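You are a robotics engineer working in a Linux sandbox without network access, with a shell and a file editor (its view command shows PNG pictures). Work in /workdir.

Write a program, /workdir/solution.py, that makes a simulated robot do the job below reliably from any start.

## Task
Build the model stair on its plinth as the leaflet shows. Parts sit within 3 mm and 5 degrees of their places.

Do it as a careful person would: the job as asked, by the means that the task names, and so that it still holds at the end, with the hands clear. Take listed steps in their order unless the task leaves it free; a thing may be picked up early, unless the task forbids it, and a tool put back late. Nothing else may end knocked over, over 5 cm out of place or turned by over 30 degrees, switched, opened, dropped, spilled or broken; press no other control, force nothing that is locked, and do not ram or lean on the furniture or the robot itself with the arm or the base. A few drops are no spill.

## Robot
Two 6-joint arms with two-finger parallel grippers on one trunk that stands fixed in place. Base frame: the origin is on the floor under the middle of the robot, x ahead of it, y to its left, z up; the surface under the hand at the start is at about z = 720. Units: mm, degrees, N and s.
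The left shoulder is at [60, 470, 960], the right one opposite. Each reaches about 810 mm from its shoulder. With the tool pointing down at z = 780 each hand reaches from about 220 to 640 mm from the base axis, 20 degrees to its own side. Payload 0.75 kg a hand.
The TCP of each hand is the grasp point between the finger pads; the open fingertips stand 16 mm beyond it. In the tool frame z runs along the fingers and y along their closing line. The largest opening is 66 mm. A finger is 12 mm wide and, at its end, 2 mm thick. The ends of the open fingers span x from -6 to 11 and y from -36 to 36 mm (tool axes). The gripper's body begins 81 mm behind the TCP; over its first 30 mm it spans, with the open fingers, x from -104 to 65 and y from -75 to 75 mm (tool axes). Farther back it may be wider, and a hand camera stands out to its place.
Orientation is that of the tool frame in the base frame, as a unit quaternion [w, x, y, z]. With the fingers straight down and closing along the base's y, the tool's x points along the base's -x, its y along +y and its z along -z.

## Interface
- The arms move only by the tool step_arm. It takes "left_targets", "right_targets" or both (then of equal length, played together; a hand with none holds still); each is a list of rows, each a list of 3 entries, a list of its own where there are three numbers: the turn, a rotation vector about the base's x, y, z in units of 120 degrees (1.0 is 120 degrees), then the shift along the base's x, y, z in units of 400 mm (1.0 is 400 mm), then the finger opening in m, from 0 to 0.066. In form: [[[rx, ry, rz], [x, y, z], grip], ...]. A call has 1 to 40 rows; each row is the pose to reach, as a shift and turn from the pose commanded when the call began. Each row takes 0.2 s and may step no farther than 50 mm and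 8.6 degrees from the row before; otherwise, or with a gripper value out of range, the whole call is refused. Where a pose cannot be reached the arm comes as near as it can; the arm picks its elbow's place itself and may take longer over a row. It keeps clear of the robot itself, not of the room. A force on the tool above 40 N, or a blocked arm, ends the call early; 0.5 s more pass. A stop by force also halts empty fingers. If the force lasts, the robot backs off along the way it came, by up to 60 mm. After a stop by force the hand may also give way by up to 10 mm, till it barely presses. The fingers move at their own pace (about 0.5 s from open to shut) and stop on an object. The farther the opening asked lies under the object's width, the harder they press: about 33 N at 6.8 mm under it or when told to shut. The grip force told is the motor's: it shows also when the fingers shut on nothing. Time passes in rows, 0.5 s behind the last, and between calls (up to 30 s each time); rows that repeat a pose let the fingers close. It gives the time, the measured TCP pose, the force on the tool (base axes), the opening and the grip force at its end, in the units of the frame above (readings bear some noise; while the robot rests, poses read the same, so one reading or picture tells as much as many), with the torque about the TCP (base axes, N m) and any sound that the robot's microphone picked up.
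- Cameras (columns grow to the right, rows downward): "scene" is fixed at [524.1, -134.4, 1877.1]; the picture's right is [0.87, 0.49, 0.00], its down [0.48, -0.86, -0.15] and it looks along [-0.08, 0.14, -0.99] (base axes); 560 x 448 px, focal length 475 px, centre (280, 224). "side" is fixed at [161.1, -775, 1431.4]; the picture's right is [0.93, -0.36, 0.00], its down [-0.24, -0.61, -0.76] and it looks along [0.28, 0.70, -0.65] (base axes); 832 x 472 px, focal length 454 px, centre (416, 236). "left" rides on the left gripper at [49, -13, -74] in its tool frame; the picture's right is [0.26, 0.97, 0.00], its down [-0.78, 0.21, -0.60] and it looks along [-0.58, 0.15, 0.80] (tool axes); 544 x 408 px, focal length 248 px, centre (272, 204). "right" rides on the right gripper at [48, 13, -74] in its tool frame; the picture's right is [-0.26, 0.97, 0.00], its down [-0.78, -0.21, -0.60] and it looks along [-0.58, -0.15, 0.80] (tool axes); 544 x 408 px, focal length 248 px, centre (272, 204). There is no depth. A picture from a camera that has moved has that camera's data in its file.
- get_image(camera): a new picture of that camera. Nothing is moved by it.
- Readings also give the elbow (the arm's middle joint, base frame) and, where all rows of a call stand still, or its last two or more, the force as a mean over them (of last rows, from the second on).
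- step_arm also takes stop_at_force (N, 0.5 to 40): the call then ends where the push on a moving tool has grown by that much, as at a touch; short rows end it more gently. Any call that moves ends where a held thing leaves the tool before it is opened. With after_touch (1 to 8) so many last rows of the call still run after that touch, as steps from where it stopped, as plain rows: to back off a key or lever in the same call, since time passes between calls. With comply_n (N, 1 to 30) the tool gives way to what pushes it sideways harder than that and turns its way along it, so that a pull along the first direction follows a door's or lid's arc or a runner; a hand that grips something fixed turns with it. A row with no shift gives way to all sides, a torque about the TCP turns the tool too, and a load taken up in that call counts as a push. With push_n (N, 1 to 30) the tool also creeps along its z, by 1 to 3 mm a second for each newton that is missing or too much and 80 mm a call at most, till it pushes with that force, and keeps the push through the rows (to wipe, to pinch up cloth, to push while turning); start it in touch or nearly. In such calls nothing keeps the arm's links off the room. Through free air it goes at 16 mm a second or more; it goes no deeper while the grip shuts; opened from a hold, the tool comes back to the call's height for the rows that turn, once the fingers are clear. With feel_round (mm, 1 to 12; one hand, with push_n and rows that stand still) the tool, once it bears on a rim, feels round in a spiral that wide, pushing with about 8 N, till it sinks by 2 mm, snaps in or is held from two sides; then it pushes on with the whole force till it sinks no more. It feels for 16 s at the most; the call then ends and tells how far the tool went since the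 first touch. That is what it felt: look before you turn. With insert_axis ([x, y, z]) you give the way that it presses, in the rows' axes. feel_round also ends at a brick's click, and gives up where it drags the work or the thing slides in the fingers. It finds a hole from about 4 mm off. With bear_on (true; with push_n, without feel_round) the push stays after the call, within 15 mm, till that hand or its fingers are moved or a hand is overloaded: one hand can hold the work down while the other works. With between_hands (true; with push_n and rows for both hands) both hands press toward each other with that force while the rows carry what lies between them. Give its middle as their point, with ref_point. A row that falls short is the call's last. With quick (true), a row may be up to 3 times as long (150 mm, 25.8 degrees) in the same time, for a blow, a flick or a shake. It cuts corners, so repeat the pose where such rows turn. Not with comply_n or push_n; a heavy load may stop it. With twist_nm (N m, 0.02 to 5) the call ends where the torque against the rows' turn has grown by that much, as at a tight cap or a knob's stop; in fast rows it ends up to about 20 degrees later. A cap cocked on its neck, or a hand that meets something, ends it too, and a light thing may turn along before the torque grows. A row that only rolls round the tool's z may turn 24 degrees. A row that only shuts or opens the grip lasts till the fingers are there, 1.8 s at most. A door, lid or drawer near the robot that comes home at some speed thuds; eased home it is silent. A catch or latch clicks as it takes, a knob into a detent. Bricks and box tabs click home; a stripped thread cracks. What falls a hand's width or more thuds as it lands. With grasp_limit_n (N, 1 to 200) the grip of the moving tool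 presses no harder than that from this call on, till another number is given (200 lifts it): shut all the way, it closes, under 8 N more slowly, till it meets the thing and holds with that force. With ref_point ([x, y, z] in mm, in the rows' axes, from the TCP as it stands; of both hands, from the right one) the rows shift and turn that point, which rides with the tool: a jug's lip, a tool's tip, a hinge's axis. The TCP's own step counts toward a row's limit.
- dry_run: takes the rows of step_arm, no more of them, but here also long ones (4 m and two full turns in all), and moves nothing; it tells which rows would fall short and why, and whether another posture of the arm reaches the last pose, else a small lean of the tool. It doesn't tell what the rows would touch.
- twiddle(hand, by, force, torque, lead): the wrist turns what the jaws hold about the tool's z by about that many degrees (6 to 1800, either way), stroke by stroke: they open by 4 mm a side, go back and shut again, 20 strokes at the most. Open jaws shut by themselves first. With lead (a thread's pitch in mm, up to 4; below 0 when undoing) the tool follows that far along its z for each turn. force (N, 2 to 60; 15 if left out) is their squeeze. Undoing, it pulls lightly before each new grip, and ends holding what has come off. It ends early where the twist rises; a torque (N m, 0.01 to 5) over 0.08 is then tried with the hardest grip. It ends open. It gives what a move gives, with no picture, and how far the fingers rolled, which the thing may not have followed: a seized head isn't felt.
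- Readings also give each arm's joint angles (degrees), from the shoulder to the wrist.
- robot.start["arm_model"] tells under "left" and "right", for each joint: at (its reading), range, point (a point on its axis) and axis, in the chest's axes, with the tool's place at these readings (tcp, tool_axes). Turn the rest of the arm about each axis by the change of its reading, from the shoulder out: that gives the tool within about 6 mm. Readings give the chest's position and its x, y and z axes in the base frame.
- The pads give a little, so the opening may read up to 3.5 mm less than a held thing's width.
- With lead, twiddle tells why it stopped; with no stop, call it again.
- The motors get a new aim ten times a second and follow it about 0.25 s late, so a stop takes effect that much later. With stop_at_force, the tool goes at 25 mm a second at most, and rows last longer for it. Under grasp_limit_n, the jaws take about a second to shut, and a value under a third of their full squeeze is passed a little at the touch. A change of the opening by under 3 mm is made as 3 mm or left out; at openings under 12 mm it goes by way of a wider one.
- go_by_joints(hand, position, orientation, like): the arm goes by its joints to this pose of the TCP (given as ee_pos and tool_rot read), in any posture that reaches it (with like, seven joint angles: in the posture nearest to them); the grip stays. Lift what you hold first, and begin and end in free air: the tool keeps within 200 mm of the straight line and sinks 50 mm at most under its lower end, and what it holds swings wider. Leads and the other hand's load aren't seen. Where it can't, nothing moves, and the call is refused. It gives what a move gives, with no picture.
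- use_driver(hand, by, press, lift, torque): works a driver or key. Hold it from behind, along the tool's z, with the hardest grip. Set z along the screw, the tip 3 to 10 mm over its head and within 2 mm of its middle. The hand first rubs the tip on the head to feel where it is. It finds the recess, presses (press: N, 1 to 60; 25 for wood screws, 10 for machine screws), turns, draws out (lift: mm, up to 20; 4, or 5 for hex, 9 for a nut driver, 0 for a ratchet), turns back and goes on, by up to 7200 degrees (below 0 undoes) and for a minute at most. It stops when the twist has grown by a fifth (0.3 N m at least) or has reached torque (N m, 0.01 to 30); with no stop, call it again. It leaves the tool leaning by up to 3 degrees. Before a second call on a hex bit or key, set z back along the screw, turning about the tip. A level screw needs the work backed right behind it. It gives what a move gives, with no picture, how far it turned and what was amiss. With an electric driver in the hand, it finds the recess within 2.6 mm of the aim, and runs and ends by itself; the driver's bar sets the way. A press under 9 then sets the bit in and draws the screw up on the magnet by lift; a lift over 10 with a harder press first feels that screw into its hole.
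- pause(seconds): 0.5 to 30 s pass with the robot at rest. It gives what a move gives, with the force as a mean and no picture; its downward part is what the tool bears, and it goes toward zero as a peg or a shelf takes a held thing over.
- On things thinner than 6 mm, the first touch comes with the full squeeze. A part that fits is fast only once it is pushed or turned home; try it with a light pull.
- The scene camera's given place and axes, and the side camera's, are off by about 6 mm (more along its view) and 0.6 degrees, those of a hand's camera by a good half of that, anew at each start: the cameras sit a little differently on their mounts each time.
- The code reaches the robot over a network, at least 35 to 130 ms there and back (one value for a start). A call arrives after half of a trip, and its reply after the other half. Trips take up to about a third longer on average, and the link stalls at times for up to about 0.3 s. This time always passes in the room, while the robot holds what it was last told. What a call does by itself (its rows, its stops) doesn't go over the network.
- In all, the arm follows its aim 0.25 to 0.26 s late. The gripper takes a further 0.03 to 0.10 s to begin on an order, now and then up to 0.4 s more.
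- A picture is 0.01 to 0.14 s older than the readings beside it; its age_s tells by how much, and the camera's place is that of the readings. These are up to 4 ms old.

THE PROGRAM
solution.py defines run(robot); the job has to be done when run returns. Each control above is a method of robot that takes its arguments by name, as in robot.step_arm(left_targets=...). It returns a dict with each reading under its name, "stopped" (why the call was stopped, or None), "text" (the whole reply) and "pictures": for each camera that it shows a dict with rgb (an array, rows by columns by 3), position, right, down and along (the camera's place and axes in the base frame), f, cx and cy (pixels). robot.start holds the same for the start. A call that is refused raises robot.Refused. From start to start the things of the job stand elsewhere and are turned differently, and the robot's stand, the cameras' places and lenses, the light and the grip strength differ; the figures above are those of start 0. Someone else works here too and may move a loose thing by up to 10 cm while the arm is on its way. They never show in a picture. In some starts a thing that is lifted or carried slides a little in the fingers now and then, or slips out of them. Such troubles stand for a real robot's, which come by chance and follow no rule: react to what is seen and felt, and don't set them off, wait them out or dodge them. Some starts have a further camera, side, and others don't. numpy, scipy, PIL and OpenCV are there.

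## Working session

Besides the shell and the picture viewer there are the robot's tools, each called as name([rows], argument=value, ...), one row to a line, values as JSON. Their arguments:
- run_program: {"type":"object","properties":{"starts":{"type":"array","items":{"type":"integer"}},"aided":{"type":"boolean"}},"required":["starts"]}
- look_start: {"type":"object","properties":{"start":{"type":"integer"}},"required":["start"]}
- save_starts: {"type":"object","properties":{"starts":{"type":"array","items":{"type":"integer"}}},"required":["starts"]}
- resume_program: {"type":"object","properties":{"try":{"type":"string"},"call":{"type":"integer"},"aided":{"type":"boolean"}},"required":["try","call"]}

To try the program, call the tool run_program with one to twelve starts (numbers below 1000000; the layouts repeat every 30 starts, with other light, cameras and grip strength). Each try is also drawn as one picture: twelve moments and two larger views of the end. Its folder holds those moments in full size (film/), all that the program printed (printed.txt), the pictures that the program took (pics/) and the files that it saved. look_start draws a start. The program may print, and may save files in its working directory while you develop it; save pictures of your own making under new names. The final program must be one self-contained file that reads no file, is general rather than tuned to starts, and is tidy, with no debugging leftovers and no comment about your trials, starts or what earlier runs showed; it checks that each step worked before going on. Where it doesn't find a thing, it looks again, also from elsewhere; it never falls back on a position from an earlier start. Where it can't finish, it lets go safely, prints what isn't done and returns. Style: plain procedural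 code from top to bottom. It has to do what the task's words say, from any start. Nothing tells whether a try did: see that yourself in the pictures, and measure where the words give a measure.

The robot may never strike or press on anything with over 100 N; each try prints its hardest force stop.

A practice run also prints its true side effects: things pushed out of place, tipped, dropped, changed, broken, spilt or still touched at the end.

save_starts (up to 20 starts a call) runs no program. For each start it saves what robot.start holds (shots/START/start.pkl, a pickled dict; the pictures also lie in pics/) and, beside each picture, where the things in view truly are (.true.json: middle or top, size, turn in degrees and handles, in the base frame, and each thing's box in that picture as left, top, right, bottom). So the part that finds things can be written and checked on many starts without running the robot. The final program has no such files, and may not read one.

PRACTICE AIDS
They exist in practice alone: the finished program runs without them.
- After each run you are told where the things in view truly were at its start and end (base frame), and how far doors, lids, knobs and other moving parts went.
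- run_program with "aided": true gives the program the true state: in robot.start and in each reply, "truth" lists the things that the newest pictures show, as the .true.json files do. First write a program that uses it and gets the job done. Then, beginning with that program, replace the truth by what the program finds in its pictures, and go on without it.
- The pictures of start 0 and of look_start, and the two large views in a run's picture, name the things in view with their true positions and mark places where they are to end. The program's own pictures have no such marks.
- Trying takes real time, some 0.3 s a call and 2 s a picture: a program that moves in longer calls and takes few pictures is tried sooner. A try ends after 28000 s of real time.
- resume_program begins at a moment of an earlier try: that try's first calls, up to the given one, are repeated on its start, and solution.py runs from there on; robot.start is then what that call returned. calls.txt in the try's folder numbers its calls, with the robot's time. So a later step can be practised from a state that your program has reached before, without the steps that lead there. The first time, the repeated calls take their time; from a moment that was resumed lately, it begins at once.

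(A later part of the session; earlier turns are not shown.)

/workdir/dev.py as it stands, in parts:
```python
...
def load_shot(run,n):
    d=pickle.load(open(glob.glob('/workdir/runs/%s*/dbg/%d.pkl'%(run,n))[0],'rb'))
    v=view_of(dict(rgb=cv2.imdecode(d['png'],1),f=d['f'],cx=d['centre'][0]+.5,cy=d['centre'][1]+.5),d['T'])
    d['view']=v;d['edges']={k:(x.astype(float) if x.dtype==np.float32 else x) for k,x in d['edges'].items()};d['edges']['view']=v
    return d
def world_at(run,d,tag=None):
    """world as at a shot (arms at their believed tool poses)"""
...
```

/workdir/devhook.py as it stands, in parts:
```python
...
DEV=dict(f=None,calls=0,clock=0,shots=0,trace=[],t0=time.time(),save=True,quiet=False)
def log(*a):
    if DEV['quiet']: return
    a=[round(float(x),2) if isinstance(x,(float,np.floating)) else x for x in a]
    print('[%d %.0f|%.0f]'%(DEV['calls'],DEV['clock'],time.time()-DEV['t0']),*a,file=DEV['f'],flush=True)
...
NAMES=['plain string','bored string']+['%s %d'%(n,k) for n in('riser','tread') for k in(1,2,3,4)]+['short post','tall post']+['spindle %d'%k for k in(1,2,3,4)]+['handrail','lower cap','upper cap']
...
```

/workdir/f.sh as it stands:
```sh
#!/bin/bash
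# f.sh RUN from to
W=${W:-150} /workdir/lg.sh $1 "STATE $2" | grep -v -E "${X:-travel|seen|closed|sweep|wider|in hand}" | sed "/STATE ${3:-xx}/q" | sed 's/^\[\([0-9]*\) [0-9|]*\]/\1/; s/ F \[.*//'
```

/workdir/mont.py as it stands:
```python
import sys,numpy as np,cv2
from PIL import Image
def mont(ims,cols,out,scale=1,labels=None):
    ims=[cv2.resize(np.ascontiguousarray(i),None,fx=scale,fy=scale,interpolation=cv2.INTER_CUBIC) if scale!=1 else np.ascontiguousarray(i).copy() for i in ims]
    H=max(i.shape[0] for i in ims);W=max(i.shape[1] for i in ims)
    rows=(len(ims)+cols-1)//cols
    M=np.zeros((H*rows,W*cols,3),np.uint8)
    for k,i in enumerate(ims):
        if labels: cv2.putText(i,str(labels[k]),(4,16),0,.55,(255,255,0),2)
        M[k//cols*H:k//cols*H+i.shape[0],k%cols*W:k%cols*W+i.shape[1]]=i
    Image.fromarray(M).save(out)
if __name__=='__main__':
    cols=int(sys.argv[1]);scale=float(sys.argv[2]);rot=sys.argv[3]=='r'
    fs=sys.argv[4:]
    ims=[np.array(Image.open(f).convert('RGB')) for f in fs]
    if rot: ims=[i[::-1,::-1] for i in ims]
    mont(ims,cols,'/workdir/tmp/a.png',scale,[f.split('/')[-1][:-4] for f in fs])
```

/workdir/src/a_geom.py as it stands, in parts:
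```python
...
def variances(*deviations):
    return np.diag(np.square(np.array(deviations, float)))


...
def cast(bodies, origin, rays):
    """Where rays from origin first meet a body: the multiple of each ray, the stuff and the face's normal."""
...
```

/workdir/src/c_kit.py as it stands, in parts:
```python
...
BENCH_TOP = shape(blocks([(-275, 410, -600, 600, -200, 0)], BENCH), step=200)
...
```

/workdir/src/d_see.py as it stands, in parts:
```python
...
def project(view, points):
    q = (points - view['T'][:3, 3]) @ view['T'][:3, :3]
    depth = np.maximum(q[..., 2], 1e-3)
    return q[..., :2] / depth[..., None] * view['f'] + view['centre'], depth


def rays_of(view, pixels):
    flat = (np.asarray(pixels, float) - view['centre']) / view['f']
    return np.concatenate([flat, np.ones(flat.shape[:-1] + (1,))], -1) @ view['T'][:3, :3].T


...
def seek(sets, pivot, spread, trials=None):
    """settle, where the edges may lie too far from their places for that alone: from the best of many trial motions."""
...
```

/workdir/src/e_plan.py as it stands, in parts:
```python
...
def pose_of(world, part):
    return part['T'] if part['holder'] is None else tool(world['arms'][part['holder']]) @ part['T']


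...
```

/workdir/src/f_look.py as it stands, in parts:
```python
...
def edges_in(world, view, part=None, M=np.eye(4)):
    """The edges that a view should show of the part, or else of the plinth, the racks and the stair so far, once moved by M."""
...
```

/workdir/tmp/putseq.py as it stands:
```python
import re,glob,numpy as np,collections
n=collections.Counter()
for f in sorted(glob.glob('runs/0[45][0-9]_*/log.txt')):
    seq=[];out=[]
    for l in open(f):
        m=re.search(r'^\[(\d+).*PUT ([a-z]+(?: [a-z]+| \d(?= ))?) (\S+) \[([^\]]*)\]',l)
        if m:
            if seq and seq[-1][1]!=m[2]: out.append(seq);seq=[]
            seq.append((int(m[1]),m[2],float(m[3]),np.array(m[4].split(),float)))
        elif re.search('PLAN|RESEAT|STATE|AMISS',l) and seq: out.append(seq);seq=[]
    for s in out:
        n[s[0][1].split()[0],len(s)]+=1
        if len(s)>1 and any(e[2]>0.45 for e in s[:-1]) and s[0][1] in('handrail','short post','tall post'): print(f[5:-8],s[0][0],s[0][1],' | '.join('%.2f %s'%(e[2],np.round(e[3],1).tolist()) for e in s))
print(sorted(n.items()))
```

```bash
cd /workdir; cat dev.py; cat devhook.py; cat sh.py; X="travel|wider|posts" ./f.sh 059_start183 "spindle 2" "spindle 3" | grep -v '#' | head -50; python3 tmp/putseq.py | tail -30
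```

```text
import sys,pickle,glob,time
sys.path.insert(0,'/workdir')
from mont import mont
RESUME=None;LAST=99;DROP=[]
for _f in sorted(glob.glob('/workdir/src/*.py'))+['/workdir/devhook.py']: exec(compile(open(_f).read(),_f,'exec'),globals())
DEV['save']=False
def load_shot(run,n):
    d=pickle.load(open(glob.glob('/workdir/runs/%s*/dbg/%d.pkl'%(run,n))[0],'rb'))
    v=view_of(dict(rgb=cv2.imdecode(d['png'],1),f=d['f'],cx=d['centre'][0]+.5,cy=d['centre'][1]+.5),d['T'])
    d['view']=v;d['edges']={k:(x.astype(float) if x.dtype==np.float32 else x) for k,x in d['edges'].items()};d['edges']['view']=v
    return d
def world_at(run,d,tag=None):
    """world as at a shot (arms at their believed tool poses)"""
    world=dict(parts=parts_list(),fixed=[(f,np.eye(4)) for f in [PLINTH]+RACKS])
    load_state(world,sorted(glob.glob('/workdir/runs/%s*/st/%s.pkl'%(run,tag or '*')))[0])
    P=d['poses']
    for n,a in world['arms'].items():
        a['width']=P[n][1];a['q']=joints_for(a,P[n][0]);a['held']=None
    for p in world['parts']:
        p['T']=None
        if p['name'] in P:
            T,p['done'],p['holder']=P[p['name']]
            p['T']=T if not p['holder'] else inverse(P[p['holder']][0])@T
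            if p['holder']: world['arms'][p['holder']]['held']=p
    return world
# development helpers (not part of the final program)
import pickle,time,os
from PIL import Image
np.set_printoptions(precision=2,suppress=True,linewidth=200)
DEV=dict(f=None,calls=0,clock=0,shots=0,trace=[],t0=time.time(),save=True,quiet=False)
def log(*a):
    if DEV['quiet']: return
    a=[round(float(x),2) if isinstance(x,(float,np.floating)) else x for x in a]
    print('[%d %.0f|%.0f]'%(DEV['calls'],DEV['clock'],time.time()-DEV['t0']),*a,file=DEV['f'],flush=True)
def trace(*a): DEV['trace'].append((DEV['calls'],)+a)
def overlay(view,sets,scale=2,crop=None,M=None):
    im=cv2.resize(np.ascontiguousarray(view['rgb']),None,fx=scale,fy=scale,interpolation=cv2.INTER_CUBIC)
    for e in sets:
        if not len(e['points']): continue
        e=dict(e,view=view)
        px,across,off,match,con=cross_sections(e,np.eye(4) if M is None else M,3)
        pl,m=peaks_of(off,match,con); g=(m*np.exp(-.5*(pl/.8)**2)).max(1)
        for p,gg,su in zip(px,g,e['sure']):
            q=(p+.5)*scale-.5
            if np.abs(q).max()<5000: cv2.circle(im,(int(q[0]*16),int(q[1]*16)),14 if su else 9,((0,255,0) if su else (0,200,255)) if gg>.3 else (255,0,255) if su else (255,150,0),-1,cv2.LINE_AA,4)
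    if crop: im=im[int(crop[1]*scale):int(crop[3]*scale),int(crop[0]*scale):int(crop[2]*scale)]
    return im
def shot(view,edges,M,name,quality,x,left,spread):
    if DEV['quiet']: return
    DEV['shots']+=1;n=DEV['shots'];who=view['arm']['name'] if 'arm' in view else 'scene'
    log('   #%d'%n,who,name,'n',len(edges['points']),'q',quality,'x',x,'sd',np.sqrt(np.diag(left)).round(2))
    if DEV['save']:
        os.makedirs('dbg',exist_ok=True)
        pickle.dump(dict(png=cv2.imencode('.jpg',view['rgb'],[cv2.IMWRITE_JPEG_QUALITY,96,cv2.IMWRITE_JPEG_SAMPLING_FACTOR,cv2.IMWRITE_JPEG_SAMPLING_FACTOR_444])[1],f=view['f'],centre=view['centre'],T=view['T'],M=M,name=name,who=who,q=quality,
            poses=DEV['poses']() if 'poses' in DEV else None,
            edges={k:(v.astype(np.float32) if v.dtype==float else v) for k,v in edges.items() if k!='view'}),open('dbg/%d.pkl'%n,'wb'))
class Proxy:
    def __init__(s,r): s.r=r;s.start=r.start;s.Refused=r.Refused
    def __getattr__(s,n):
        def f(**k):
            DEV['calls']+=1;o=getattr(s.r,n)(**k);DEV['clock']=o.get('clock',DEV['clock'])
            if n=='get_image': DEV['truth']=o.get('truth')
            r={a:b for a,b in o.items() if a not in('pictures','text') and not a.startswith('chest')}
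            r['cams']={c:{a:b for a,b in p.items() if a!='rgb'} for c,p in (o.get('pictures') or {}).items()} if n=='get_image' else None
            w=DEV.get('world');trace(n,k if n!='step_arm' else {a:len(b) if isinstance(b,list) else b for a,b in k.items()},r,DEV.pop('batch',None),w and {a['name']:(a['held'] and a['held']['name']) for a in w['arms'].values()})
            return o
        return f
def keep_state(world,tag):
    w={k:v for k,v in world.items() if k not in('robot','fixed','furniture','parts','arms')}
    w['parts']=[{k:v for k,v in p.items() if k not in('kind','place')} for p in world['parts']]
    w['arms']={n:dict(a,held=a['held'] and a['held']['name']) for n,a in world['arms'].items()}
    w['leaflet']=world['furniture'][2][1];w['calls']=DEV['calls']
    os.makedirs('st',exist_ok=True);pickle.dump(w,open('st/%s.pkl'%tag.replace(' ','_'),'wb'));pickle.dump(DEV['trace'],open('trace.pkl','wb'))
    log('STATE',tag,'call',DEV['calls'])
def load_state(world,path):
    w=pickle.load(open(path,'rb'))
    for p,s in zip(world['parts'],w.pop('parts')): p.update(s,racks=p['racks'])
    arms=w.pop('arms');leaf=w.pop('leaflet');DEV['calls']=w.pop('calls');world.update(w)
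    for n,a in arms.items():
        a.setdefault('skew',np.zeros(6));a.setdefault('read',links_of(a['q'])[2]);a['errors']=world['errors'][a['span']];a['held']=next((p for p in world['parts'] if p['name']==a['held']),None)
    world['arms']=arms;world['furniture']=[(BENCH_TOP,np.eye(4)),(STAND,world['base']),(LEAFLET,leaf)]
_new_world,_survey,_build_in,_run=new_world,survey,build_in,run
NAMES=['plain string','bored string']+['%s %d'%(n,k) for n in('riser','tread') for k in(1,2,3,4)]+['short post','tall post']+['spindle %d'%k for k in(1,2,3,4)]+['handrail','lower cap','upper cap']
class Enough(Exception): pass
def new_world(robot):
    DEV['f']=open('log.txt','w');DEV['t0']=time.time()
    if RESUME:
        world=dict(parts=parts_list(),fixed=[(f,np.eye(4)) for f in [PLINTH]+RACKS]);load_state(world,RESUME)
    elif preset():
        for n in('left','right'): s=robot.step_arm(**{n+'_targets':[[[0,0,0],[0,0,k*.05],.066] for k in range(1,6)]})
        s=robot.pause(seconds=1);s['pictures']={n:robot.get_image(camera=n)['pictures'][n] for n in('left','right')}
        fake=Proxy(robot);fake.start=s;world=_new_world(fake)
        for p in world['parts'][:preset()]: p.update(done=True,racked=False,T=p['place'])
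    else: world=_new_world(robot)
    world['robot']=Proxy(robot);DEV['world']=world
    if preset(): world['robot'].start=s
    DEV['poses']=lambda:{p['name']:(pose_of(world,p),p['done'],p['holder']) for p in world['parts'] if p['T'] is not None}|{n:(tool(a),a['width'],a['q']) for n,a in world['arms'].items()}
    return world
def survey(world):
    ok=bool(RESUME) or _survey(world)
    if preset() and 'MEND' in DROP:
        p=world['parts'][preset()-1];close_up(world,p,[]);mend(world,p)
    for p in world['parts']: p['racked']&='UNRACK' not in DROP
    return ok
def build_in(world,part):
    keep_state(world,part['name'])
    if NAMES.index(part['name'])>LAST: raise Enough
    ok=_build_in(world,part)
    if not ok and DROP and part['name'][-6:]!='string':
        log('GIVEN UP',part['name']);empty_hands(world);world['parts'].remove(part)
        return True
    return ok
def run(robot):
    try: _run(robot);log('FINISHED',[p['name'] for p in DEV['world']['parts'] if not p['done']])
    except Enough: pass
    finally: pickle.dump(DEV['trace'],open('trace.pkl','wb'))
def desc(g,r=None): return ('LEAN %.0f '%size(turn_of(inverse(g)@r)) if r is not None and size(turn_of(inverse(g)@r))>1 else '')+'at %s dir %s cl %s'%(carry(g,[PAD,0,13]).round(0),g[:3,2].round(1),g[:3,1].round(0))
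def keep_view(world,views,part,found):
    if DEV['quiet']: return
    DEV['views']=DEV.get('views',0)+1;n=DEV['views'];k=part['kind']
    log('inspect' if 'colour' in views[0] else 'afar','V%d'%n,part['name'],np.array([f[0] for f in found[:6]]),found and turn_of(found[0][1]).round(0),found and carry(found[0][1],k['middle']).round(0),'TRUE',DEV.get('truth') and [carry(world['base'],t['centre']).round(0) for t in DEV['truth'] if part['name'].split()[0] in t['name'] or part['name'].split()[-1] in t['name']])
    if DEV['save']:
        os.makedirs('vw',exist_ok=True);v=views[-1]
        pickle.dump(dict(png=cv2.imencode('.png',v['rgb'])[1],f=v['f'],centre=v['centre'],T=v['T'],who=v['arm']['name'] if 'arm' in v else 'scene',name=part['name'],poses=DEV['poses'](),found=found,pair=len(views),truth=DEV.get('truth'),nrests=len(part['rests'])),open('vw/%d.pkl'%n,'wb'))
_send,_take=send,take
def take(world,part,hold):
    if 'LIFT' in DROP and not part['holder'] and part['name'] not in DEV.setdefault('dropped',set()) and any(part['name'].startswith(d) for d in DROP):
        DEV['lift']=part['name']
    ok=_take(world,part,hold);DEV.pop('lift',0)
    if 'LIFT' in DROP: return ok
    if ok and part['name'] not in DEV.setdefault('dropped',set()) and any(part['name'].startswith(d) for d in DROP):
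        DEV['dropped'].add(part['name']);DEV['fuse']=np.random.default_rng().uniform(0.05,1.05)
    return ok
def send(world,arm,aims):
    if DEV.get('lift') and arm['held']:
        DEV['dropped'].add(DEV.pop('lift'));DEV['fuse']=np.random.default_rng().uniform(0.3,1.0)
    if DEV.get('fuse') and arm['held'] and (len(aims)>9 or 'LIFT' in DROP):
        n=max(1,int(min(DEV.pop('fuse'),1)*len(aims)));_send(world,arm,aims[:n]);log('INJECT',n,len(aims))
        for g in (0.066,0): world['robot'].step_arm(**{arm['name']+'_targets':[[[0,0,0],[0,0,0],g]]*3})
        return _send(world,arm,aims[n:] or aims[-1:])
    return _send(world,arm,aims)
def preset(): return next((int(d[6:]) for d in DROP if d.startswith('PRESET')),0)
_lower_in=lower_in
def lower_in(world,part,eyes,above,goal,enough,attempt):
    n=next((int(d[5:]) for d in DROP if d.startswith('CATCH')),0)
    if part['name']=='handrail' and DEV.get('catch',0)<n:
        DEV['catch']=DEV.get('catch',0)+1;goal=motion(np.array([0,0,0,0,0,1.3]),np.array([42,-100,200.]))@goal;log('BIAS')
    return _lower_in(world,part,eyes,above,goal,enough,attempt)
# usage: sh.py run [-r raw] [-z zoom on edges] [-c cols] n n n
from dev import *
a=sys.argv[1:];run=a.pop(0);raw='-r' in a;zoom='-z' in a;cols=3
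if '-c' in a: i=a.index('-c');cols=int(a[i+1]);del a[i:i+2]
ims=[];W=1620//cols;H=W*3//4
for n in [int(x) for x in a if x[0]!='-']:
    d=load_shot(run,n);v=d['view'];x0,y0,w=0,0,v['extent'][0]
    if zoom:
        px=project(v,carry(d['M'],d['edges']['points']))[0];c=(px.min(0)+px.max(0))/2;w=min(540,max(120,np.ptp(px[:,0])*1.25,np.ptp(px[:,1])*1.6))
        x0,y0=np.clip(c-[w/2,w*3/8],0,v['extent']-[w,w*.75])
    s=W/w;im=overlay(v,[] if raw else [d['edges']],s,(x0,y0,x0+w,y0+w*.75),d['M']);im=cv2.resize(im,(W,H))
    cv2.putText(im,'%d %s %s %.2f'%(n,d['who'],d['name'],d['q']),(4,14),0,.5,(255,255,0),1);ims.append(im)
mont(ims,cols,'/workdir/tmp/a.png')
739 STATE spindle 2 call 739
739 PLAN spindle 2 0 0 0 right at [1. 0. 36.] dir [0.9 0. -0.5] cl [-0. -1. -0.] -> left at [-0. -1. 78.] dir [-0.4 -0.7 -0.5] cl [1. -0. 
749 seen spindle 2 [-0.18 -0.14 0.01 -0.02 0.05 -0. ]
750 closed 10.4 for 12.0 tool moved [0.09 0.27 0.04 0.1 0.03 -0.01]
752 in hand [0.23 -0.03 -0.09 -0.09 -0.26 -0.15] 10.4
752 PLAN spindle 2 0.12 0 0 right at [1. -0. 35.] dir [0.9 0. -0.5] cl [-0. -1. -0.] -> left at [-1. 1. 78.] dir [-0.7 0.6 -0.5] cl [-1. -
763 seen spindle 2 [0.46 0.44 1.28 0.06 0.27 -0.74]
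764 closed 8.3 for 9.5 tool moved [0.67 0.61 -0.06 -0.02 -0.29 -0.02]
767 in hand [-0.35 0.04 0.34 -0.06 0.42 0.1 ] 8.6
767 PLAN spindle 2 0.25 0 0 left at [-0. 0. 77.] dir [-0.7 0.6 -0.5] cl [-1. -1. -0.]
775 at 0.35 [-0.84 -1.72 46.01 -0.13 -0.19 -0.42]
778 at 0.38 [-0.9 -0.81 30.97 0.02 0.36 -0.4 ]
782 lower 0 16.72 0 h 17.76 off [-0.33 0.44 17.75 0.03 0.4 0.13]
785 lower 0 10.76 0 h 12.23 off [0.36 -0.2 12.23 -0.22 0.03 0.19]
788 lower 0 4.23 0 h 4.8 off [-0.25 -0.42 4.8 -0.14 0.18 0.02]
791 lower 0 -2.0 0 h 1.27 off [-0.05 -0.43 1.27 0.11 0.25 -0.36]
796 PUT spindle 2 0.45 [0.05 -0.04 0.09 0.07 0.09 -0. ]
800 PUT spindle 2 0.5 [-3.41 4.32 1.44 1. 0.88 0.01]
802 PUT spindle 2 0.34 [0. 0. 0. 0. 0. 0.]
805 scene spindle 2
806 afar V5 spindle 2 [0.05 0.05 0.05 0.05 0.05 0.04] [68. -71. -71.] [-235. 594. 6.] TRUE None
806 sweep spindle 2 [42. 24.3 24.6]
808 afar V6 spindle 2 [0.35 0.15 0.15 0.15 0.14 0.12] [3. 3. -0.] [42. 24. 124.] TRUE None
810 inspect V7 spindle 2 [0.04 0.03 0.03 0.03 0.03 0.03] [81. -22. -30.] [106. -329. 9.] TRUE None
813 inspect V8 spindle 2 [0. 0. 0. 0. 0. 0.] [86. 32. 32.] [197. -162. 6.] TRUE None
813 sweep spindle 2 [60. 0. 0.]
815 afar V9 spindle 2 [0.02 0. 0. 0. 0. ] [0. -1. 0.] [43. 24. 124.] TRUE None
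815 sweep spindle 2 [-50. 0. 0.]
817 afar V10 spindle 2 [0.08 0. 0. 0. 0. ] [-0. -0. 0.] [42. 24. 124.] TRUE None
817 sweep spindle 2 [60. 210. 0.]
820 afar V11 spindle 2 [0.06 0.01 0.01 0.01 0.01 0.01] [1. -1. 0.] [41. 24. 124.] TRUE None
820 sweep spindle 2 [-160. 0. 0.]
823 afar V12 spindle 2 [0.01 0. 0. 0. 0. 0. ] [-74. 61. -61.] [-317. -39. 6.] TRUE None
823 sweep spindle 2 [-50. 210. 0.]
826 afar V13 spindle 2 [0. 0. 0. 0. 0. 0.] [49. 94. 94.] [-284. 198. 6.] TRUE None
826 sweep spindle 2 [60. -210. 0.]
829 afar V14 spindle 2 [0.09 0.09 0. 0. 0. 0. ] [101. 15. 13.] [90. -355. 12.] TRUE None
829 sweep spindle 2 [-50. -210. 0.]
832 afar V15 spindle 2 [0.02 0.01 0. 0. 0. ] [-0. -1. -0.] [-111. -314. 67.] TRUE None
832 sweep spindle 2 [-160. 210. 0.]
836 afar V16 spindle 2 [0. 0. 0. 0. 0. 0.] [87. 25. 25.] [-51. 480. 6.] TRUE None
836 sweep spindle 2 [-160. -210. 0.]
839 afar V17 spindle 2 [0.03 0. 0. 0. 0. ] [0. -1. -0.] [-111. -315. 67.] TRUE None
840 scene spindle 2
841 afar V18 spindle 2 [0.05 0.05 0.05 0.04 0.04 0.04] [-69. -70. 70.] [-209. 593. 6.] TRUE None
841 sweep spindle 2 [42. 24.3 24.6]
843 afar V19 spindle 2 [0.34 0.3 0.27 0.23 0.21 0.12] [3. 3. -0.] [42. 24. 124.] TRUE None
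845 inspect V20 spindle 2 [0.11 0.1 0.1 0.08 0.08 0.08] [51. -93. -93.] [222. -91. 6.] TRUE None
848 inspect V21 spindle 2 [0.09 0.03 0.03 0.03 0.03 0.02] [1. 3. 0.] [41. 25. 123.] TRUE None
850 inspect V22 spindle 2 [0. 0. 0. 0. 0. 0.] [-38. 104. -104.] [283. -266. 6.] TRUE None
040_start27 829 handrail 0.69 [0.2, -0.6, 0.3, 0.0, 3.2, -2.5] | 0.60 [0.0, 0.2, 0.1, 0.1, -0.1, 0.2]
049_start148 1704 tall post 0.00 [0.0, 0.0, 0.0, 0.0, 0.0, 0.0] | 0.65 [8.3, -5.5, 0.1, 6.0, 3.3, 1.1] | 0.58 [7.2, -7.1, 1.1, 3.0, 3.7, 1.3]
055_start164 1110 handrail 0.59 [-1.3, -1.4, -1.0, -4.7, -2.5, 4.6] | 0.50 [-0.1, -0.6, -1.8, -4.6, 0.1, 0.2] | 0.56 [-1.7, 0.1, 0.3, 0.2, 0.9, 0.9]
055_start164 1168 short post 0.59 [3.2, -0.8, -0.7, 0.2, 0.8, 3.9] | 0.59 [-0.2, 0.2, -0.9, 0.1, -0.2, 0.1]
055_start164 1179 handrail 0.00 [0.0, -0.0, -0.0, 0.0, 0.0, 0.0] | 0.51 [-9.7, -0.5, -0.1, -1.0, 1.2, 4.8] | 0.06 [0.0, -0.0, -0.0, 0.0, 0.0, 0.0]
058_start164 1028 handrail 0.54 [-0.3, 0.4, 2.2, 0.2, -0.5, 0.7] | 0.61 [-0.3, -0.0, -0.0, 0.1, -0.2, -0.0]
[(('bored', 1), 63), (('bored', 2), 3), (('bored', 3), 2), (('handrail', 1), 59), (('handrail', 2), 2), (('handrail', 3), 2), (('lower', 1), 55), (('lower', 2), 3), (('plain', 1), 63), (('plain', 2), 4), (('riser', 1), 245), (('riser', 3), 1), (('short', 1), 60), (('short', 2), 2), (('short', 3), 1), (('spindle', 1), 225), (('spindle', 2), 9), (('spindle', 3), 14), (('tall', 1), 61), (('tall', 2), 3), (('tall', 3), 1), (('tread', 1), 244), (('tread', 2), 5), (('tread', 3), 18), (('upper', 3), 1)]
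```

```bash
cd /workdir; sed -n 1,228p src/a_geom.py
```

```text
"""Builds the model stair with two arms, guided by the hand cameras. Lengths are in mm, angles in degrees."""
import os; os.environ["OMP_NUM_THREADS"] = os.environ["OPENBLAS_NUM_THREADS"] = "1"  #D
import cv2
import numpy as np
from scipy.linalg import block_diag
from scipy.sparse.csgraph import dijkstra
from scipy.spatial import ConvexHull
from scipy.spatial.distance import cdist
from scipy.spatial.transform import Rotation

# ---------------------------------------------------------------- rigid frames

EX, EY, EZ = np.eye(3)
CHANCE = np.random.default_rng(0)
CROSS = np.cross(np.eye(3), np.eye(3)[:, None]).reshape(3, 9)


def turn(vector):
    K = (np.radians(vector) @ CROSS).reshape(np.shape(vector) + (3,))
    angle = np.radians(size(vector))[..., None, None] + 1e-12
    return np.eye(3) + np.sin(angle) / angle * K + 2 * (np.sin(angle / 2) / angle) ** 2 * (K @ K)


def turn_of(R):
    R = R[..., :3, :3]
    return np.degrees(Rotation.from_matrix(R.reshape(-1, 3, 3)).as_rotvec()).reshape(R.shape[:-1])


def frame(p=(0, 0, 0), R=np.eye(3)):
    p = np.asarray(p, float)
    T = np.zeros(np.broadcast_shapes(p.shape[:-1], R.shape[:-2]) + (4, 4))
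    T[..., :3, :3], T[..., :3, 3], T[..., 3, 3] = R, p, 1
    return T


def spin(axis, angle):
    return frame(R=turn(np.multiply.outer(angle, axis)))


def inverse(T):
    R = np.swapaxes(T[..., :3, :3], -1, -2)
    return frame(-(R @ T[..., :3, 3:])[..., 0], R)


def carry(T, points):
    points = np.asarray(points, float)
    if points.ndim == 1:
        return T[..., :3, :3] @ points + T[..., :3, 3]
    return points @ np.swapaxes(T[..., :3, :3], -1, -2) + T[..., None, :3, 3]


def motion(x, pivot=np.zeros(3)):
    """The rigid motion that turns by x[3:] about pivot and shifts by x[:3]."""
    R = turn(x[..., 3:])
    return frame(pivot + x[..., :3] - R @ pivot, R)


def gap(A, B, pivot=None):
    """The shift and turn, about pivot (B's origin if left out), that take frame B to frame A."""
    pivot = B[:3, 3] if pivot is None else pivot
    M = A @ inverse(B)
    return np.concatenate([carry(M, pivot) - pivot, turn_of(M)], -1)


def any_turns(count):
    return Rotation.from_quat(CHANCE.normal(size=(count, 4))).as_matrix()


def unit(v):
    return v / (np.linalg.norm(v, axis=-1, keepdims=True) + 1e-12)


def size(v):
    return np.linalg.norm(v, axis=-1)


def variances(*deviations):
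    return np.diag(np.square(np.array(deviations, float)))


# ---------------------------------------------------------------- solid shapes and their edges

BENCH, WHITE, OAK, WALNUT, BOARD, HOLE, BLACK, PAPER = range(8)


def hull(corners, stuff):
    """A convex piece from its corners: its bounding planes and its edges."""
    corners = np.array(corners, float)
    planes = ConvexHull(corners).equations
    planes = planes[np.unique(np.round(planes, 4) + 0.0, axis=0, return_index=True)[1]]
    on = np.abs(corners @ planes[:, :3].T + planes[:, 3]) < 0.02
    edges = [(corners[i], corners[j]) for i in range(len(corners)) for j in range(i) if (on[i] & on[j]).sum() > 1]
    return dict(planes=planes, edges=edges, stuff=stuff, corners=corners)


def corners_of(x0, x1, y0, y1, z0, z1):
    return [(x, y, z) for x in (x0, x1) for y in (y0, y1) for z in {z0, z1}]


def blocks(boxes, stuff, cuts=()):
    """Convex pieces that fill boxes (x0, x1, y0, y1, z0, z1) less the boxes in cuts."""
    boxes = [np.reshape(b, (3, 2)).astype(float) for b in boxes]
    for cut in cuts:
        cut, kept = np.reshape(cut, (3, 2)), []
        for b in boxes:
            if (np.minimum(b[:, 1], cut[:, 1]) - np.maximum(b[:, 0], cut[:, 0]) < 1e-6).any():
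                kept.append(b)
                continue
            for axis in (2, 1, 0):
                for side, sign in ((0, 1), (1, -1)):
                    if sign * (cut[axis, side] - b[axis, side]) > 1e-6:
                        kept.append(b.copy())
                        kept[-1][axis, 1 - side] = b[axis, side] = cut[axis, side]
        boxes = kept
    return [hull(corners_of(*b.ravel()), stuff) for b in boxes]


def thinned(points, spacing):
    """The indices of one point from each occupied cell of a grid."""
    return np.sort(np.unique(np.round(points / spacing + 0.13), axis=0, return_index=True)[1])


def bore(x, y, z, radius):
    """Points and tangents round the mouth of an upright hole."""
    return [(x + radius * np.cos(a), y + radius * np.sin(a), z, -np.sin(a), np.cos(a), 0) for a in np.arange(12) * np.pi / 6]


def shape(pieces, lathes=(), holes=(), step=2.5):
    """A thing's shape. Lathes are upright: (x, y, [(z, radius), ...], stuff). Holes are given by their level mouths."""
    edges = [edge for piece in pieces for edge in piece['edges']]
    pieces, rounds = list(pieces), []
    ring = [(np.cos(a), np.sin(a)) for a in np.arange(8) * np.pi / 4]
    for x, y, profile, stuff in lathes:
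        for (z0, r0), (z1, r1) in zip(profile, profile[1:]):
            if z1 > z0:
                pieces.append(hull([(x + 0.96 * r * c, y + 0.96 * r * s, z) for z, r in ((z0, r0), (z1, r1))
                                    for c, s in ring], stuff))
                n = max(1, round(np.hypot(z1 - z0, r1 - r0) / step))
                rounds += [(x, y, z0 + (z1 - z0) * t, r0 + (r1 - r0) * t, (r1 - r0) / (z1 - z0), stuff)
                           for t in (np.arange(n) + 0.5) / n]
    count = max(len(p['planes']) for p in pieces)
    planes = np.array([np.vstack([p['planes']] + [p['planes'][:1]] * (count - len(p['planes']))) for p in pieces])
    lows, highs = (np.array([end(p['corners'], 0) for p in pieces]) for end in (np.min, np.max))
    corners = np.vstack([p['corners'] for p in pieces])
    peaks = corners[ConvexHull(corners).vertices]
    form = dict(planes=planes, stuff=np.array([p['stuff'] for p in pieces]), lows=lows, highs=highs, low=lows.min(0),
                high=highs.max(0), rounds=np.reshape(rounds, (-1, 6)), corners=corners, peaks=peaks[thinned(peaks, 10)],
                step=step)
    points, tangents = [np.zeros((0, 3))], [np.zeros((0, 3))]
    for a, b in edges:
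        n = max(1, round(size(b - a) / step))
        points.append(a + np.outer((np.arange(n) + 0.5) / n, b - a))
        tangents.append(np.tile(unit(b - a), (n, 1)))
    points, tangents = np.vstack(points), np.vstack(tangents)
    u = unit(np.cross(tangents, [0.31, 0.57, 0.76]))
    v = np.cross(tangents, u)
    filled = sum((depth_in(form, points + 0.1 * (u * np.cos(a) + v * np.sin(a))) > 0).astype(int)
                 for a in np.arange(16) * np.pi / 8 + 0.1)
    keep = np.flatnonzero((filled > 0) & (filled < 16) & (filled != 8))
    keep = keep[thinned(points[keep], step / 2)]
    rims = np.reshape(holes, (-1, 6))
    form.update(points=np.vstack([points[keep], rims[:, :3]]), tangents=np.vstack([tangents[keep], rims[:, 3:]]),
                rim=np.arange(len(keep) + len(rims)) >= len(keep))
    return form


def heights_over(form, points):
    """How far each point (in the shape's frame) lies outside the farthest plane of each piece."""
    planes = form['planes']
    return ((points @ planes[..., :3].reshape(-1, 3).T).reshape(len(points), *planes.shape[:2]) + planes[..., 3]).max(2)


def depth_in(form, points):
    return -heights_over(form, points).min(1)


def skin_of(form, spacing):
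    """Points that stand for a shape when it is moved among others."""
    axes = [np.linspace(a, b, int((b - a) / (2 * spacing)) + 2) for a, b in zip(form['low'], form['high'])]
    inner = np.stack(np.meshgrid(*axes), -1).reshape(-1, 3)
    points = np.vstack([form['corners'], form['points'], form['rounds'][:, :3], inner[depth_in(form, inner) > -0.1]])
    return points[thinned(points, spacing)]


def room(balls, radii, bodies, enough=30.0):
    """For each set of balls (set by ball by 3) its least distance from the bodies, up to enough."""
    points, radii = balls.reshape(-1, 3), np.broadcast_to(radii, balls.shape[:-1]).ravel()
    least, near_each = np.full(len(points), float(enough)), radii + enough
    low, high = (points - near_each[:, None]).min(0), (points + near_each[:, None]).max(0)
    for form, T in bodies:
        middle, half = carry(T, (form['low'] + form['high']) / 2), np.abs(T[:3, :3]) @ (form['high'] - form['low']) / 2
        if (middle - half > high).any() or (middle + half < low).any():
            continue
        near = np.flatnonzero(np.abs(points[:, 1] - middle[1]) < half[1] + near_each)
        for axis in (0, 2):
            near = near[np.abs(points[near, axis] - middle[axis]) < half[axis] + near_each[near]]
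        local = (points[near] - T[:3, 3]) @ T[:3, :3]
        rough = size(np.maximum(np.maximum(form['low'] - local, local - form['high']), 0)) - radii[near]
        keep = rough < np.maximum(least.reshape(len(balls), -1).min(1)[near // balls.shape[1]], 0)
        near, local = near[keep], local[keep]
        if len(near):
            boxed = size(np.maximum(np.maximum(form['lows'] - local[:, None], local[:, None] - form['highs']), 0))
            apart = np.maximum(heights_over(form, local), np.where(boxed > 0, boxed, -99)).min(1)
            least[near] = np.minimum(least[near], apart - radii[near])
    return least.reshape(len(balls), -1).min(1)


def cast(bodies, origin, rays):
    """Where rays from origin first meet a body: the multiple of each ray, the stuff and the face's normal."""
    reach, stuff, normal = np.full(len(rays), 1e6), np.full(len(rays), BENCH), np.tile(EZ, (len(rays), 1))
    for form, T in bodies:
        o, d = (origin - T[:3, 3]) @ T[:3, :3], rays @ T[:3, :3] + 1e-9
        a, b = (form['low'] - o) / d, (form['high'] - o) / d
        near = np.flatnonzero(np.maximum(np.minimum(a, b).max(1), 0) < np.minimum(np.maximum(a, b).min(1), reach))
        if not len(near):
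            continue
        planes = form['planes']
        slope = (d[near] @ planes[..., :3].reshape(-1, 3).T).reshape(len(near), *planes.shape[:2])
        t = -(planes[..., :3] @ o + planes[..., 3]) / slope
        entries = np.where(slope < 0, t, -1e9)
        enter = entries.max(2)
        enter[(enter > np.where(slope > 0, t, 1e9).min(2)) | (enter < 0)] = 1e7
        piece, rows = enter.argmin(1), np.arange(len(near))
        first = enter[rows, piece] < reach[near]
        rows, piece, near = rows[first], piece[first], near[first]
        reach[near], stuff[near] = enter[rows, piece], form['stuff'][piece]
        normal[near] = planes[piece, entries[rows, piece].argmax(1), :3] @ T[:3, :3].T
    return reach, stuff, normal
```

```bash
cd /workdir; grep -n "PUT spindle 2" -B4 runs/059_start183/log.txt | head -40; OMP_NUM_THREADS=1 python3 sh.py 059_start183 -c 3 -z 508 509 511 513 >/dev/null; cat tmp/putseq.py; python3 tmp/putseq.py | grep -E "spindle|tread" | head -60
```

```text
1042-[796 1565|1347]    wider spindle 2 0.45 0.44 [ 0.64  0.35  0.16 -0.06  0.31 -0.  ]
1043-[796 1565|1348]    wider spindle 2 0.45 0.44 [ 0.7   0.39  0.43 -0.23  0.55 -0.01]
1044-[796 1565|1348]    #508 left spindle 2 n 95 q 0.15 x [ 0.09  0.32  0.05 -0.01  0.   -0.  ] sd [0.65 0.41 1.   0.66 0.71 0.71]
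1045-[796 1565|1348]    #509 right spindle 2 n 73 q 0.65 x [ 0.07 -0.06  0.09  0.07  0.09 -0.  ] sd [0.54 0.46 0.98 0.55 0.61 0.7 ]
1046:[796 1565|1348] PUT spindle 2 0.45 [ 0.05 -0.04  0.09  0.07  0.09 -0.  ]
--
1050-[800 1577|1353]    #510 left None n 873 q 0.51 x [ 0.25 -0.01 -0.36 -0.   -0.01 -0.02] sd [0.1  0.11 0.15 0.07 0.07 0.08]
1051-[800 1577|1354]    wider spindle 2 0.41 0.48 [-0.58  0.8   0.18  0.13  0.19  0.  ]
1052-[800 1577|1355]    wider spindle 2 0.5 0.5 [-2.29  2.96  1.2   0.78  0.67  0.01]
1053-[800 1577|1355]    #511 left spindle 2 n 93 q 0.5 x [-3.23  4.11  1.44  1.    0.88  0.01] sd [ 3.53  4.49  3.52  3.86  3.12 10.58]
1054:[800 1577|1355] PUT spindle 2 0.5 [-3.41  4.32  1.44  1.    0.88  0.01]
--
1057-[802 1583|1360]    #512 left None n 729 q 0.52 x [-0.01  0.19  0.12  0.   -0.01  0.01] sd [0.14 0.08 0.1  0.05 0.09 0.07]
1058-[802 1583|1361]    wider spindle 2 0.34 0.34 [-0.16  0.19 -0.11  0.16  0.05  0.  ]
1059-[802 1583|1361]    wider spindle 2 0.34 0.39 [-0.47  0.14 -0.26  0.18  0.19 -0.  ]
1060-[802 1583|1361]    #513 left spindle 2 n 93 q 0.33 x [-0.02  0.16 -0.02  0.1   0.01  0.  ] sd [0.65 0.45 0.98 0.6  0.71 0.71]
1061:[802 1583|1361] PUT spindle 2 0.34 [0. 0. 0. 0. 0. 0.]
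import re,glob,numpy as np,collections
n=collections.Counter()
for f in sorted(glob.glob('runs/0[45][0-9]_*/log.txt')):
    seq=[];out=[]
    for l in open(f):
        m=re.search(r'^\[(\d+).*PUT ([a-z]+(?: [a-z]+| \d(?= ))?) (\S+) \[([^\]]*)\]',l)
        if m:
            if seq and seq[-1][1]!=m[2]: out.append(seq);seq=[]
            seq.append((int(m[1]),m[2],float(m[3]),np.array(m[4].split(),float)))
        elif re.search('PLAN|RESEAT|STATE|AMISS',l) and seq: out.append(seq);seq=[]
    for s in out:
        n[s[0][1].split()[0],len(s)]+=1
        if len(s)>1 and any(e[2]>0.45 for e in s[:-1]) and s[0][1] in('handrail','short post','tall post'): print(f[5:-8],s[0][0],s[0][1],' | '.join('%.2f %s'%(e[2],np.round(e[3],1).tolist()) for e in s))
print(sorted(n.items()))
[(('bored', 1), 63), (('bored', 2), 3), (('bored', 3), 2), (('handrail', 1), 59), (('handrail', 2), 2), (('handrail', 3), 2), (('lower', 1), 55), (('lower', 2), 3), (('plain', 1), 63), (('plain', 2), 4), (('riser', 1), 245), (('riser', 3), 1), (('short', 1), 60), (('short', 2), 2), (('short', 3), 1), (('spindle', 1), 225), (('spindle', 2), 9), (('spindle', 3), 14), (('tall', 1), 61), (('tall', 2), 3), (('tall', 3), 1), (('tread', 1), 244), (('tread', 2), 5), (('tread', 3), 18), (('upper', 3), 1)]
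```

View /workdir/tmp/a.png

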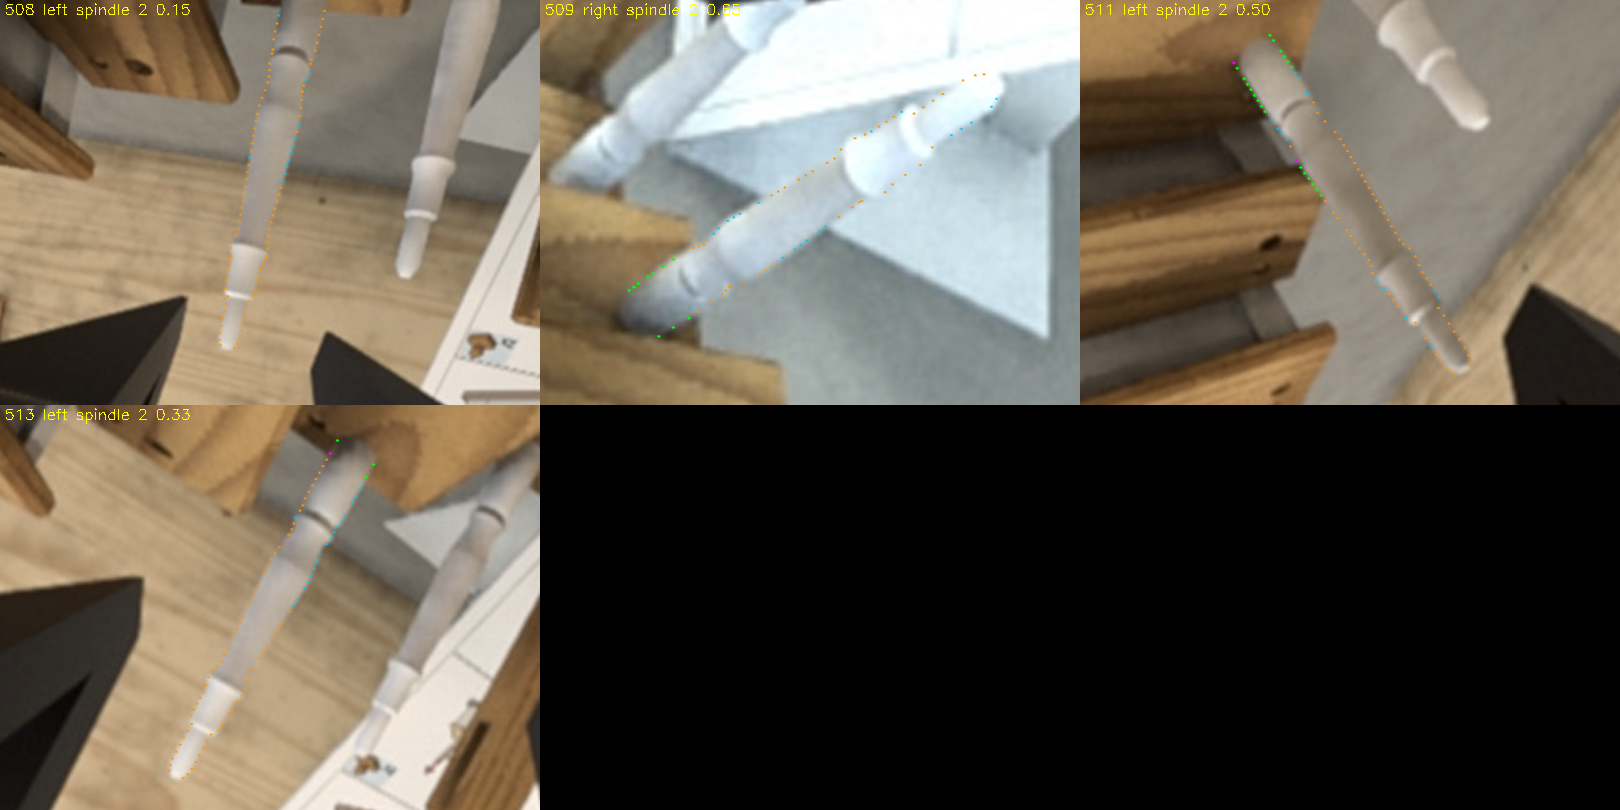

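```bash
cd /workdir; grep -n "def inland" -A8 src/*.py; grep -n "BENCH_TOP\s*=" -B3 -A6 src/*.py; grep -n "def things" -A8 src/*.py; grep -n "strength_of\|'change'" src/*.py; ls runs | tail -40 | tr '\n' ' '; du -sh runs; df -h /workdir | tail -1
```

```text
src/e_plan.py:58:def inland(points):
src/e_plan.py-59-    """How far points lie within the bench's edges."""
src/e_plan.py-60-    return np.minimum(points - BENCH_TOP['low'], BENCH_TOP['high'] - points)[..., :2].min(-1)
src/e_plan.py-61-
src/e_plan.py-62-
src/e_plan.py-63-def route(world, arm, goal, berth):
src/e_plan.py-64-    """Joint angles that lead to goal and keep a load over the bench, or None; berth (up to 1) keeps them off things."""
src/e_plan.py-65-    bodies, load = things(world) + laden_bodies(world, other_arm(world, arm)), load_of(arm)
src/e_plan.py-66-    ends = np.array([arm['q'], goal])
src/c_kit.py-62-RACKS = [shape(blocks([box], BOARD)) for box in (
src/c_kit.py-63-    (-18, 78, -413, -205, 0, 15.6), (-52, 52, 190, 342, 0, 11.8), (-197, -129, 95, 439, 0, 7.8),
src/c_kit.py-64-    (-128, -92, -374, -214, 0, 23.7), (-183, -67, -451, -407, 0, 21.7))]
src/c_kit.py:65:BENCH_TOP = shape(blocks([(-275, 410, -600, 600, -200, 0)], BENCH), step=200)
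src/c_kit.py-66-LEAFLET = shape([hull([(x, y, z) for y in (-210, 210) for x, z in ((0, 0), (150, 260), (200, 0))], PAPER)], step=8)
src/c_kit.py-67-PAD = 3.4
src/c_kit.py-68-PINCH = np.array([PAD, 0, 12])
src/c_kit.py-69-
src/c_kit.py-70-
src/c_kit.py-71-def kind_of(form, stuff, pinches, turns, rests, ways, feet, step=10, snug=False, slim=False, dropped=False,
src/e_plan.py:17:def things(world, but=None):
src/e_plan.py-18-    """The bodies in the room other than the arms, what they hold, and the part but."""
src/e_plan.py-19-    loose = [part for part in world['parts'] if part is not but and part['holder'] is None and part['T'] is not None]
src/e_plan.py-20-    return world['fixed'] + world['furniture'] + [(part['kind']['form'], part['T']) for part in loose]
src/e_plan.py-21-
src/e_plan.py-22-
src/e_plan.py-23-def on_bench(world):
src/e_plan.py-24-    return [body for body in things(world) if body[0] is not BENCH_TOP]
src/e_plan.py-25-
src/d_see.py:85:def strength_of(edges, steps):
src/d_see.py:89:    bright, red = edges['change'].T[..., None]
src/d_see.py:107:    return (pixels, across, offsets[2:-2], *strength_of(edges, (tones[:, 4:] - tones[:, :-4]) / (level + 25)))
src/d_see.py:164:        scores.append(np.average(strength_of(edges, steps.transpose(1, 0, 2))[0], 0, edges['weight']))
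050_start153 050_start154 050_start155 050_start156 050_start157 050_start158 050_start174 050_start178 050_start190 051_start151 052_start151 053_start151 054_start151 055_start161 055_start162 055_start163 055_start164 055_start165 055_start166 055_start167 055_start168 055_start169 055_start170 055_start171 055_start172 056_start164 057_start164 058_start164 059_start183 059_start184 059_start185 059_start188 059_start189 059_start194 059_start198 059_start203 059_start205 059_start206 059_start207 059_start209 24G	runs
/dev/vda        252G   26G   56G  32% /
```

```bash
cd /workdir; cp -r src old/v13_src_backup 2>/dev/null; cat > tmp/ev_bg.py <<'EOF'
import sys;sys.path.insert(0,'/workdir')
import dev
from dev import *
import re
DEV['quiet']=True
_so=dev.strength_of
MODE=dict(f=1.5)
def so(edges,steps):
    bright, red = edges['change'].T[..., None]
    along, astray = steps[..., 0] * bright + steps[..., 1] * red, np.abs(steps[..., 1] * bright - steps[..., 0] * red)
    fussy=np.where(edges['off'],MODE['f'],1.5)[:,None]
    agree = np.maximum(np.where(edges['sure'][:, None], along, np.abs(along) - fussy * astray), 0)
    return agree ** 2 / (agree ** 2 + 0.12 ** 2), agree
dev.strength_of=so
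def with_off(world,v,part):
    e=edges_in(world,v,part)
    if not len(e['points']): return None
    px=project(v,e['points'])[0];eye=v['T'][:3,3]
    bodies=[(p['kind']['form'],pose_of(world,p)) for p in world['parts'] if p['T'] is not None]+world['fixed']+[(BENCH_TOP,np.eye(4))]
    e['off']=np.any([cast(bodies,eye,rays_of(v,px+s*1.5*e['across']))[0]>1e5 for s in(1,-1)],0)
    return e
rows=[]
for run in sorted(glob.glob('runs/05[59]_*')):
    run=run[5:];L=open('runs/%s/log.txt'%run).read().split('\n');pend=[]
    for l in L:
        m=re.search(r'#(\d+) (\w+) (spindle \d) n',l)
        if m: pend.append((int(m[1]),m[3]))
        elif 'PUT spindle' in l:
            for n,name in pend:
                d=load_shot(run,n);w=world_at(run,d);v=d['view'];v['arm']=w['arms'][d['who']]
                k=NAMES.index(name);out=[]
                for kk in (k,k+1):
                    if kk>15: out+=[None];continue
                    p=w['parts'][kk];p['T']=p['place'];p['holder']=None
                    if kk>k: w['parts'][k]['done']=True
                    e=with_off(w,v,p)
                    if e is None or e['weight'].sum()<8: out+=[None];continue
                    r=[]
                    for f in (1.5,-0.7):
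                        MODE['f']=f;r.append(seek([e],e['points'].mean(0),variances(.65,.65,1,.7,.7,.7))[2])
                    out.append((e['off'].mean(),*r))
                rows.append((run,n,*out))
            pend=[]
        elif '#' not in l and 'wider' not in l: pend=[]
pickle.dump(rows,open('tmp/ev_bg.pkl','wb'))
for name,i in(('present',2),('absent',3)):
    a=np.array([r[i] for r in rows if r[i]]);print(name,len(a))
    for lo,hi in((-1,0),(0,.3),(.3,1)):
        s=a[(a[:,0]>lo)&(a[:,0]<=hi)]
        if len(s): print('  off',lo,hi,len(s),'old',np.percentile(s[:,1],[0,10,50,90,100]),'new',np.percentile(s[:,2],[0,10,50,90,100]))
EOF
time OMP_NUM_THREADS=1 python3 tmp/ev_bg.py
```

```text
present 193
  off -1 0 68 old [0.14 0.59 0.74 0.86 1.02] new [0.14 0.59 0.74 0.86 1.02]
  off 0 0.3 76 old [0.24 0.49 0.74 0.84 1.02] new [0.36 0.53 0.75 0.87 1.07]
  off 0.3 1 49 old [0.16 0.33 0.56 0.89 1.14] new [0.6  0.77 0.92 1.08 1.33]
absent 145
  off -1 0 61 old [0.   0.01 0.04 0.12 0.17] new [0.   0.01 0.04 0.12 0.17]
  off 0 0.3 50 old [0.   0.01 0.03 0.1  0.34] new [0.01 0.01 0.04 0.13 0.35]
  off 0.3 1 34 old [0.   0.   0.02 0.17 0.45] new [0.   0.01 0.03 0.18 0.49]
real	4m4.969s
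user	4m2.217s
sys	0m2.112s
```

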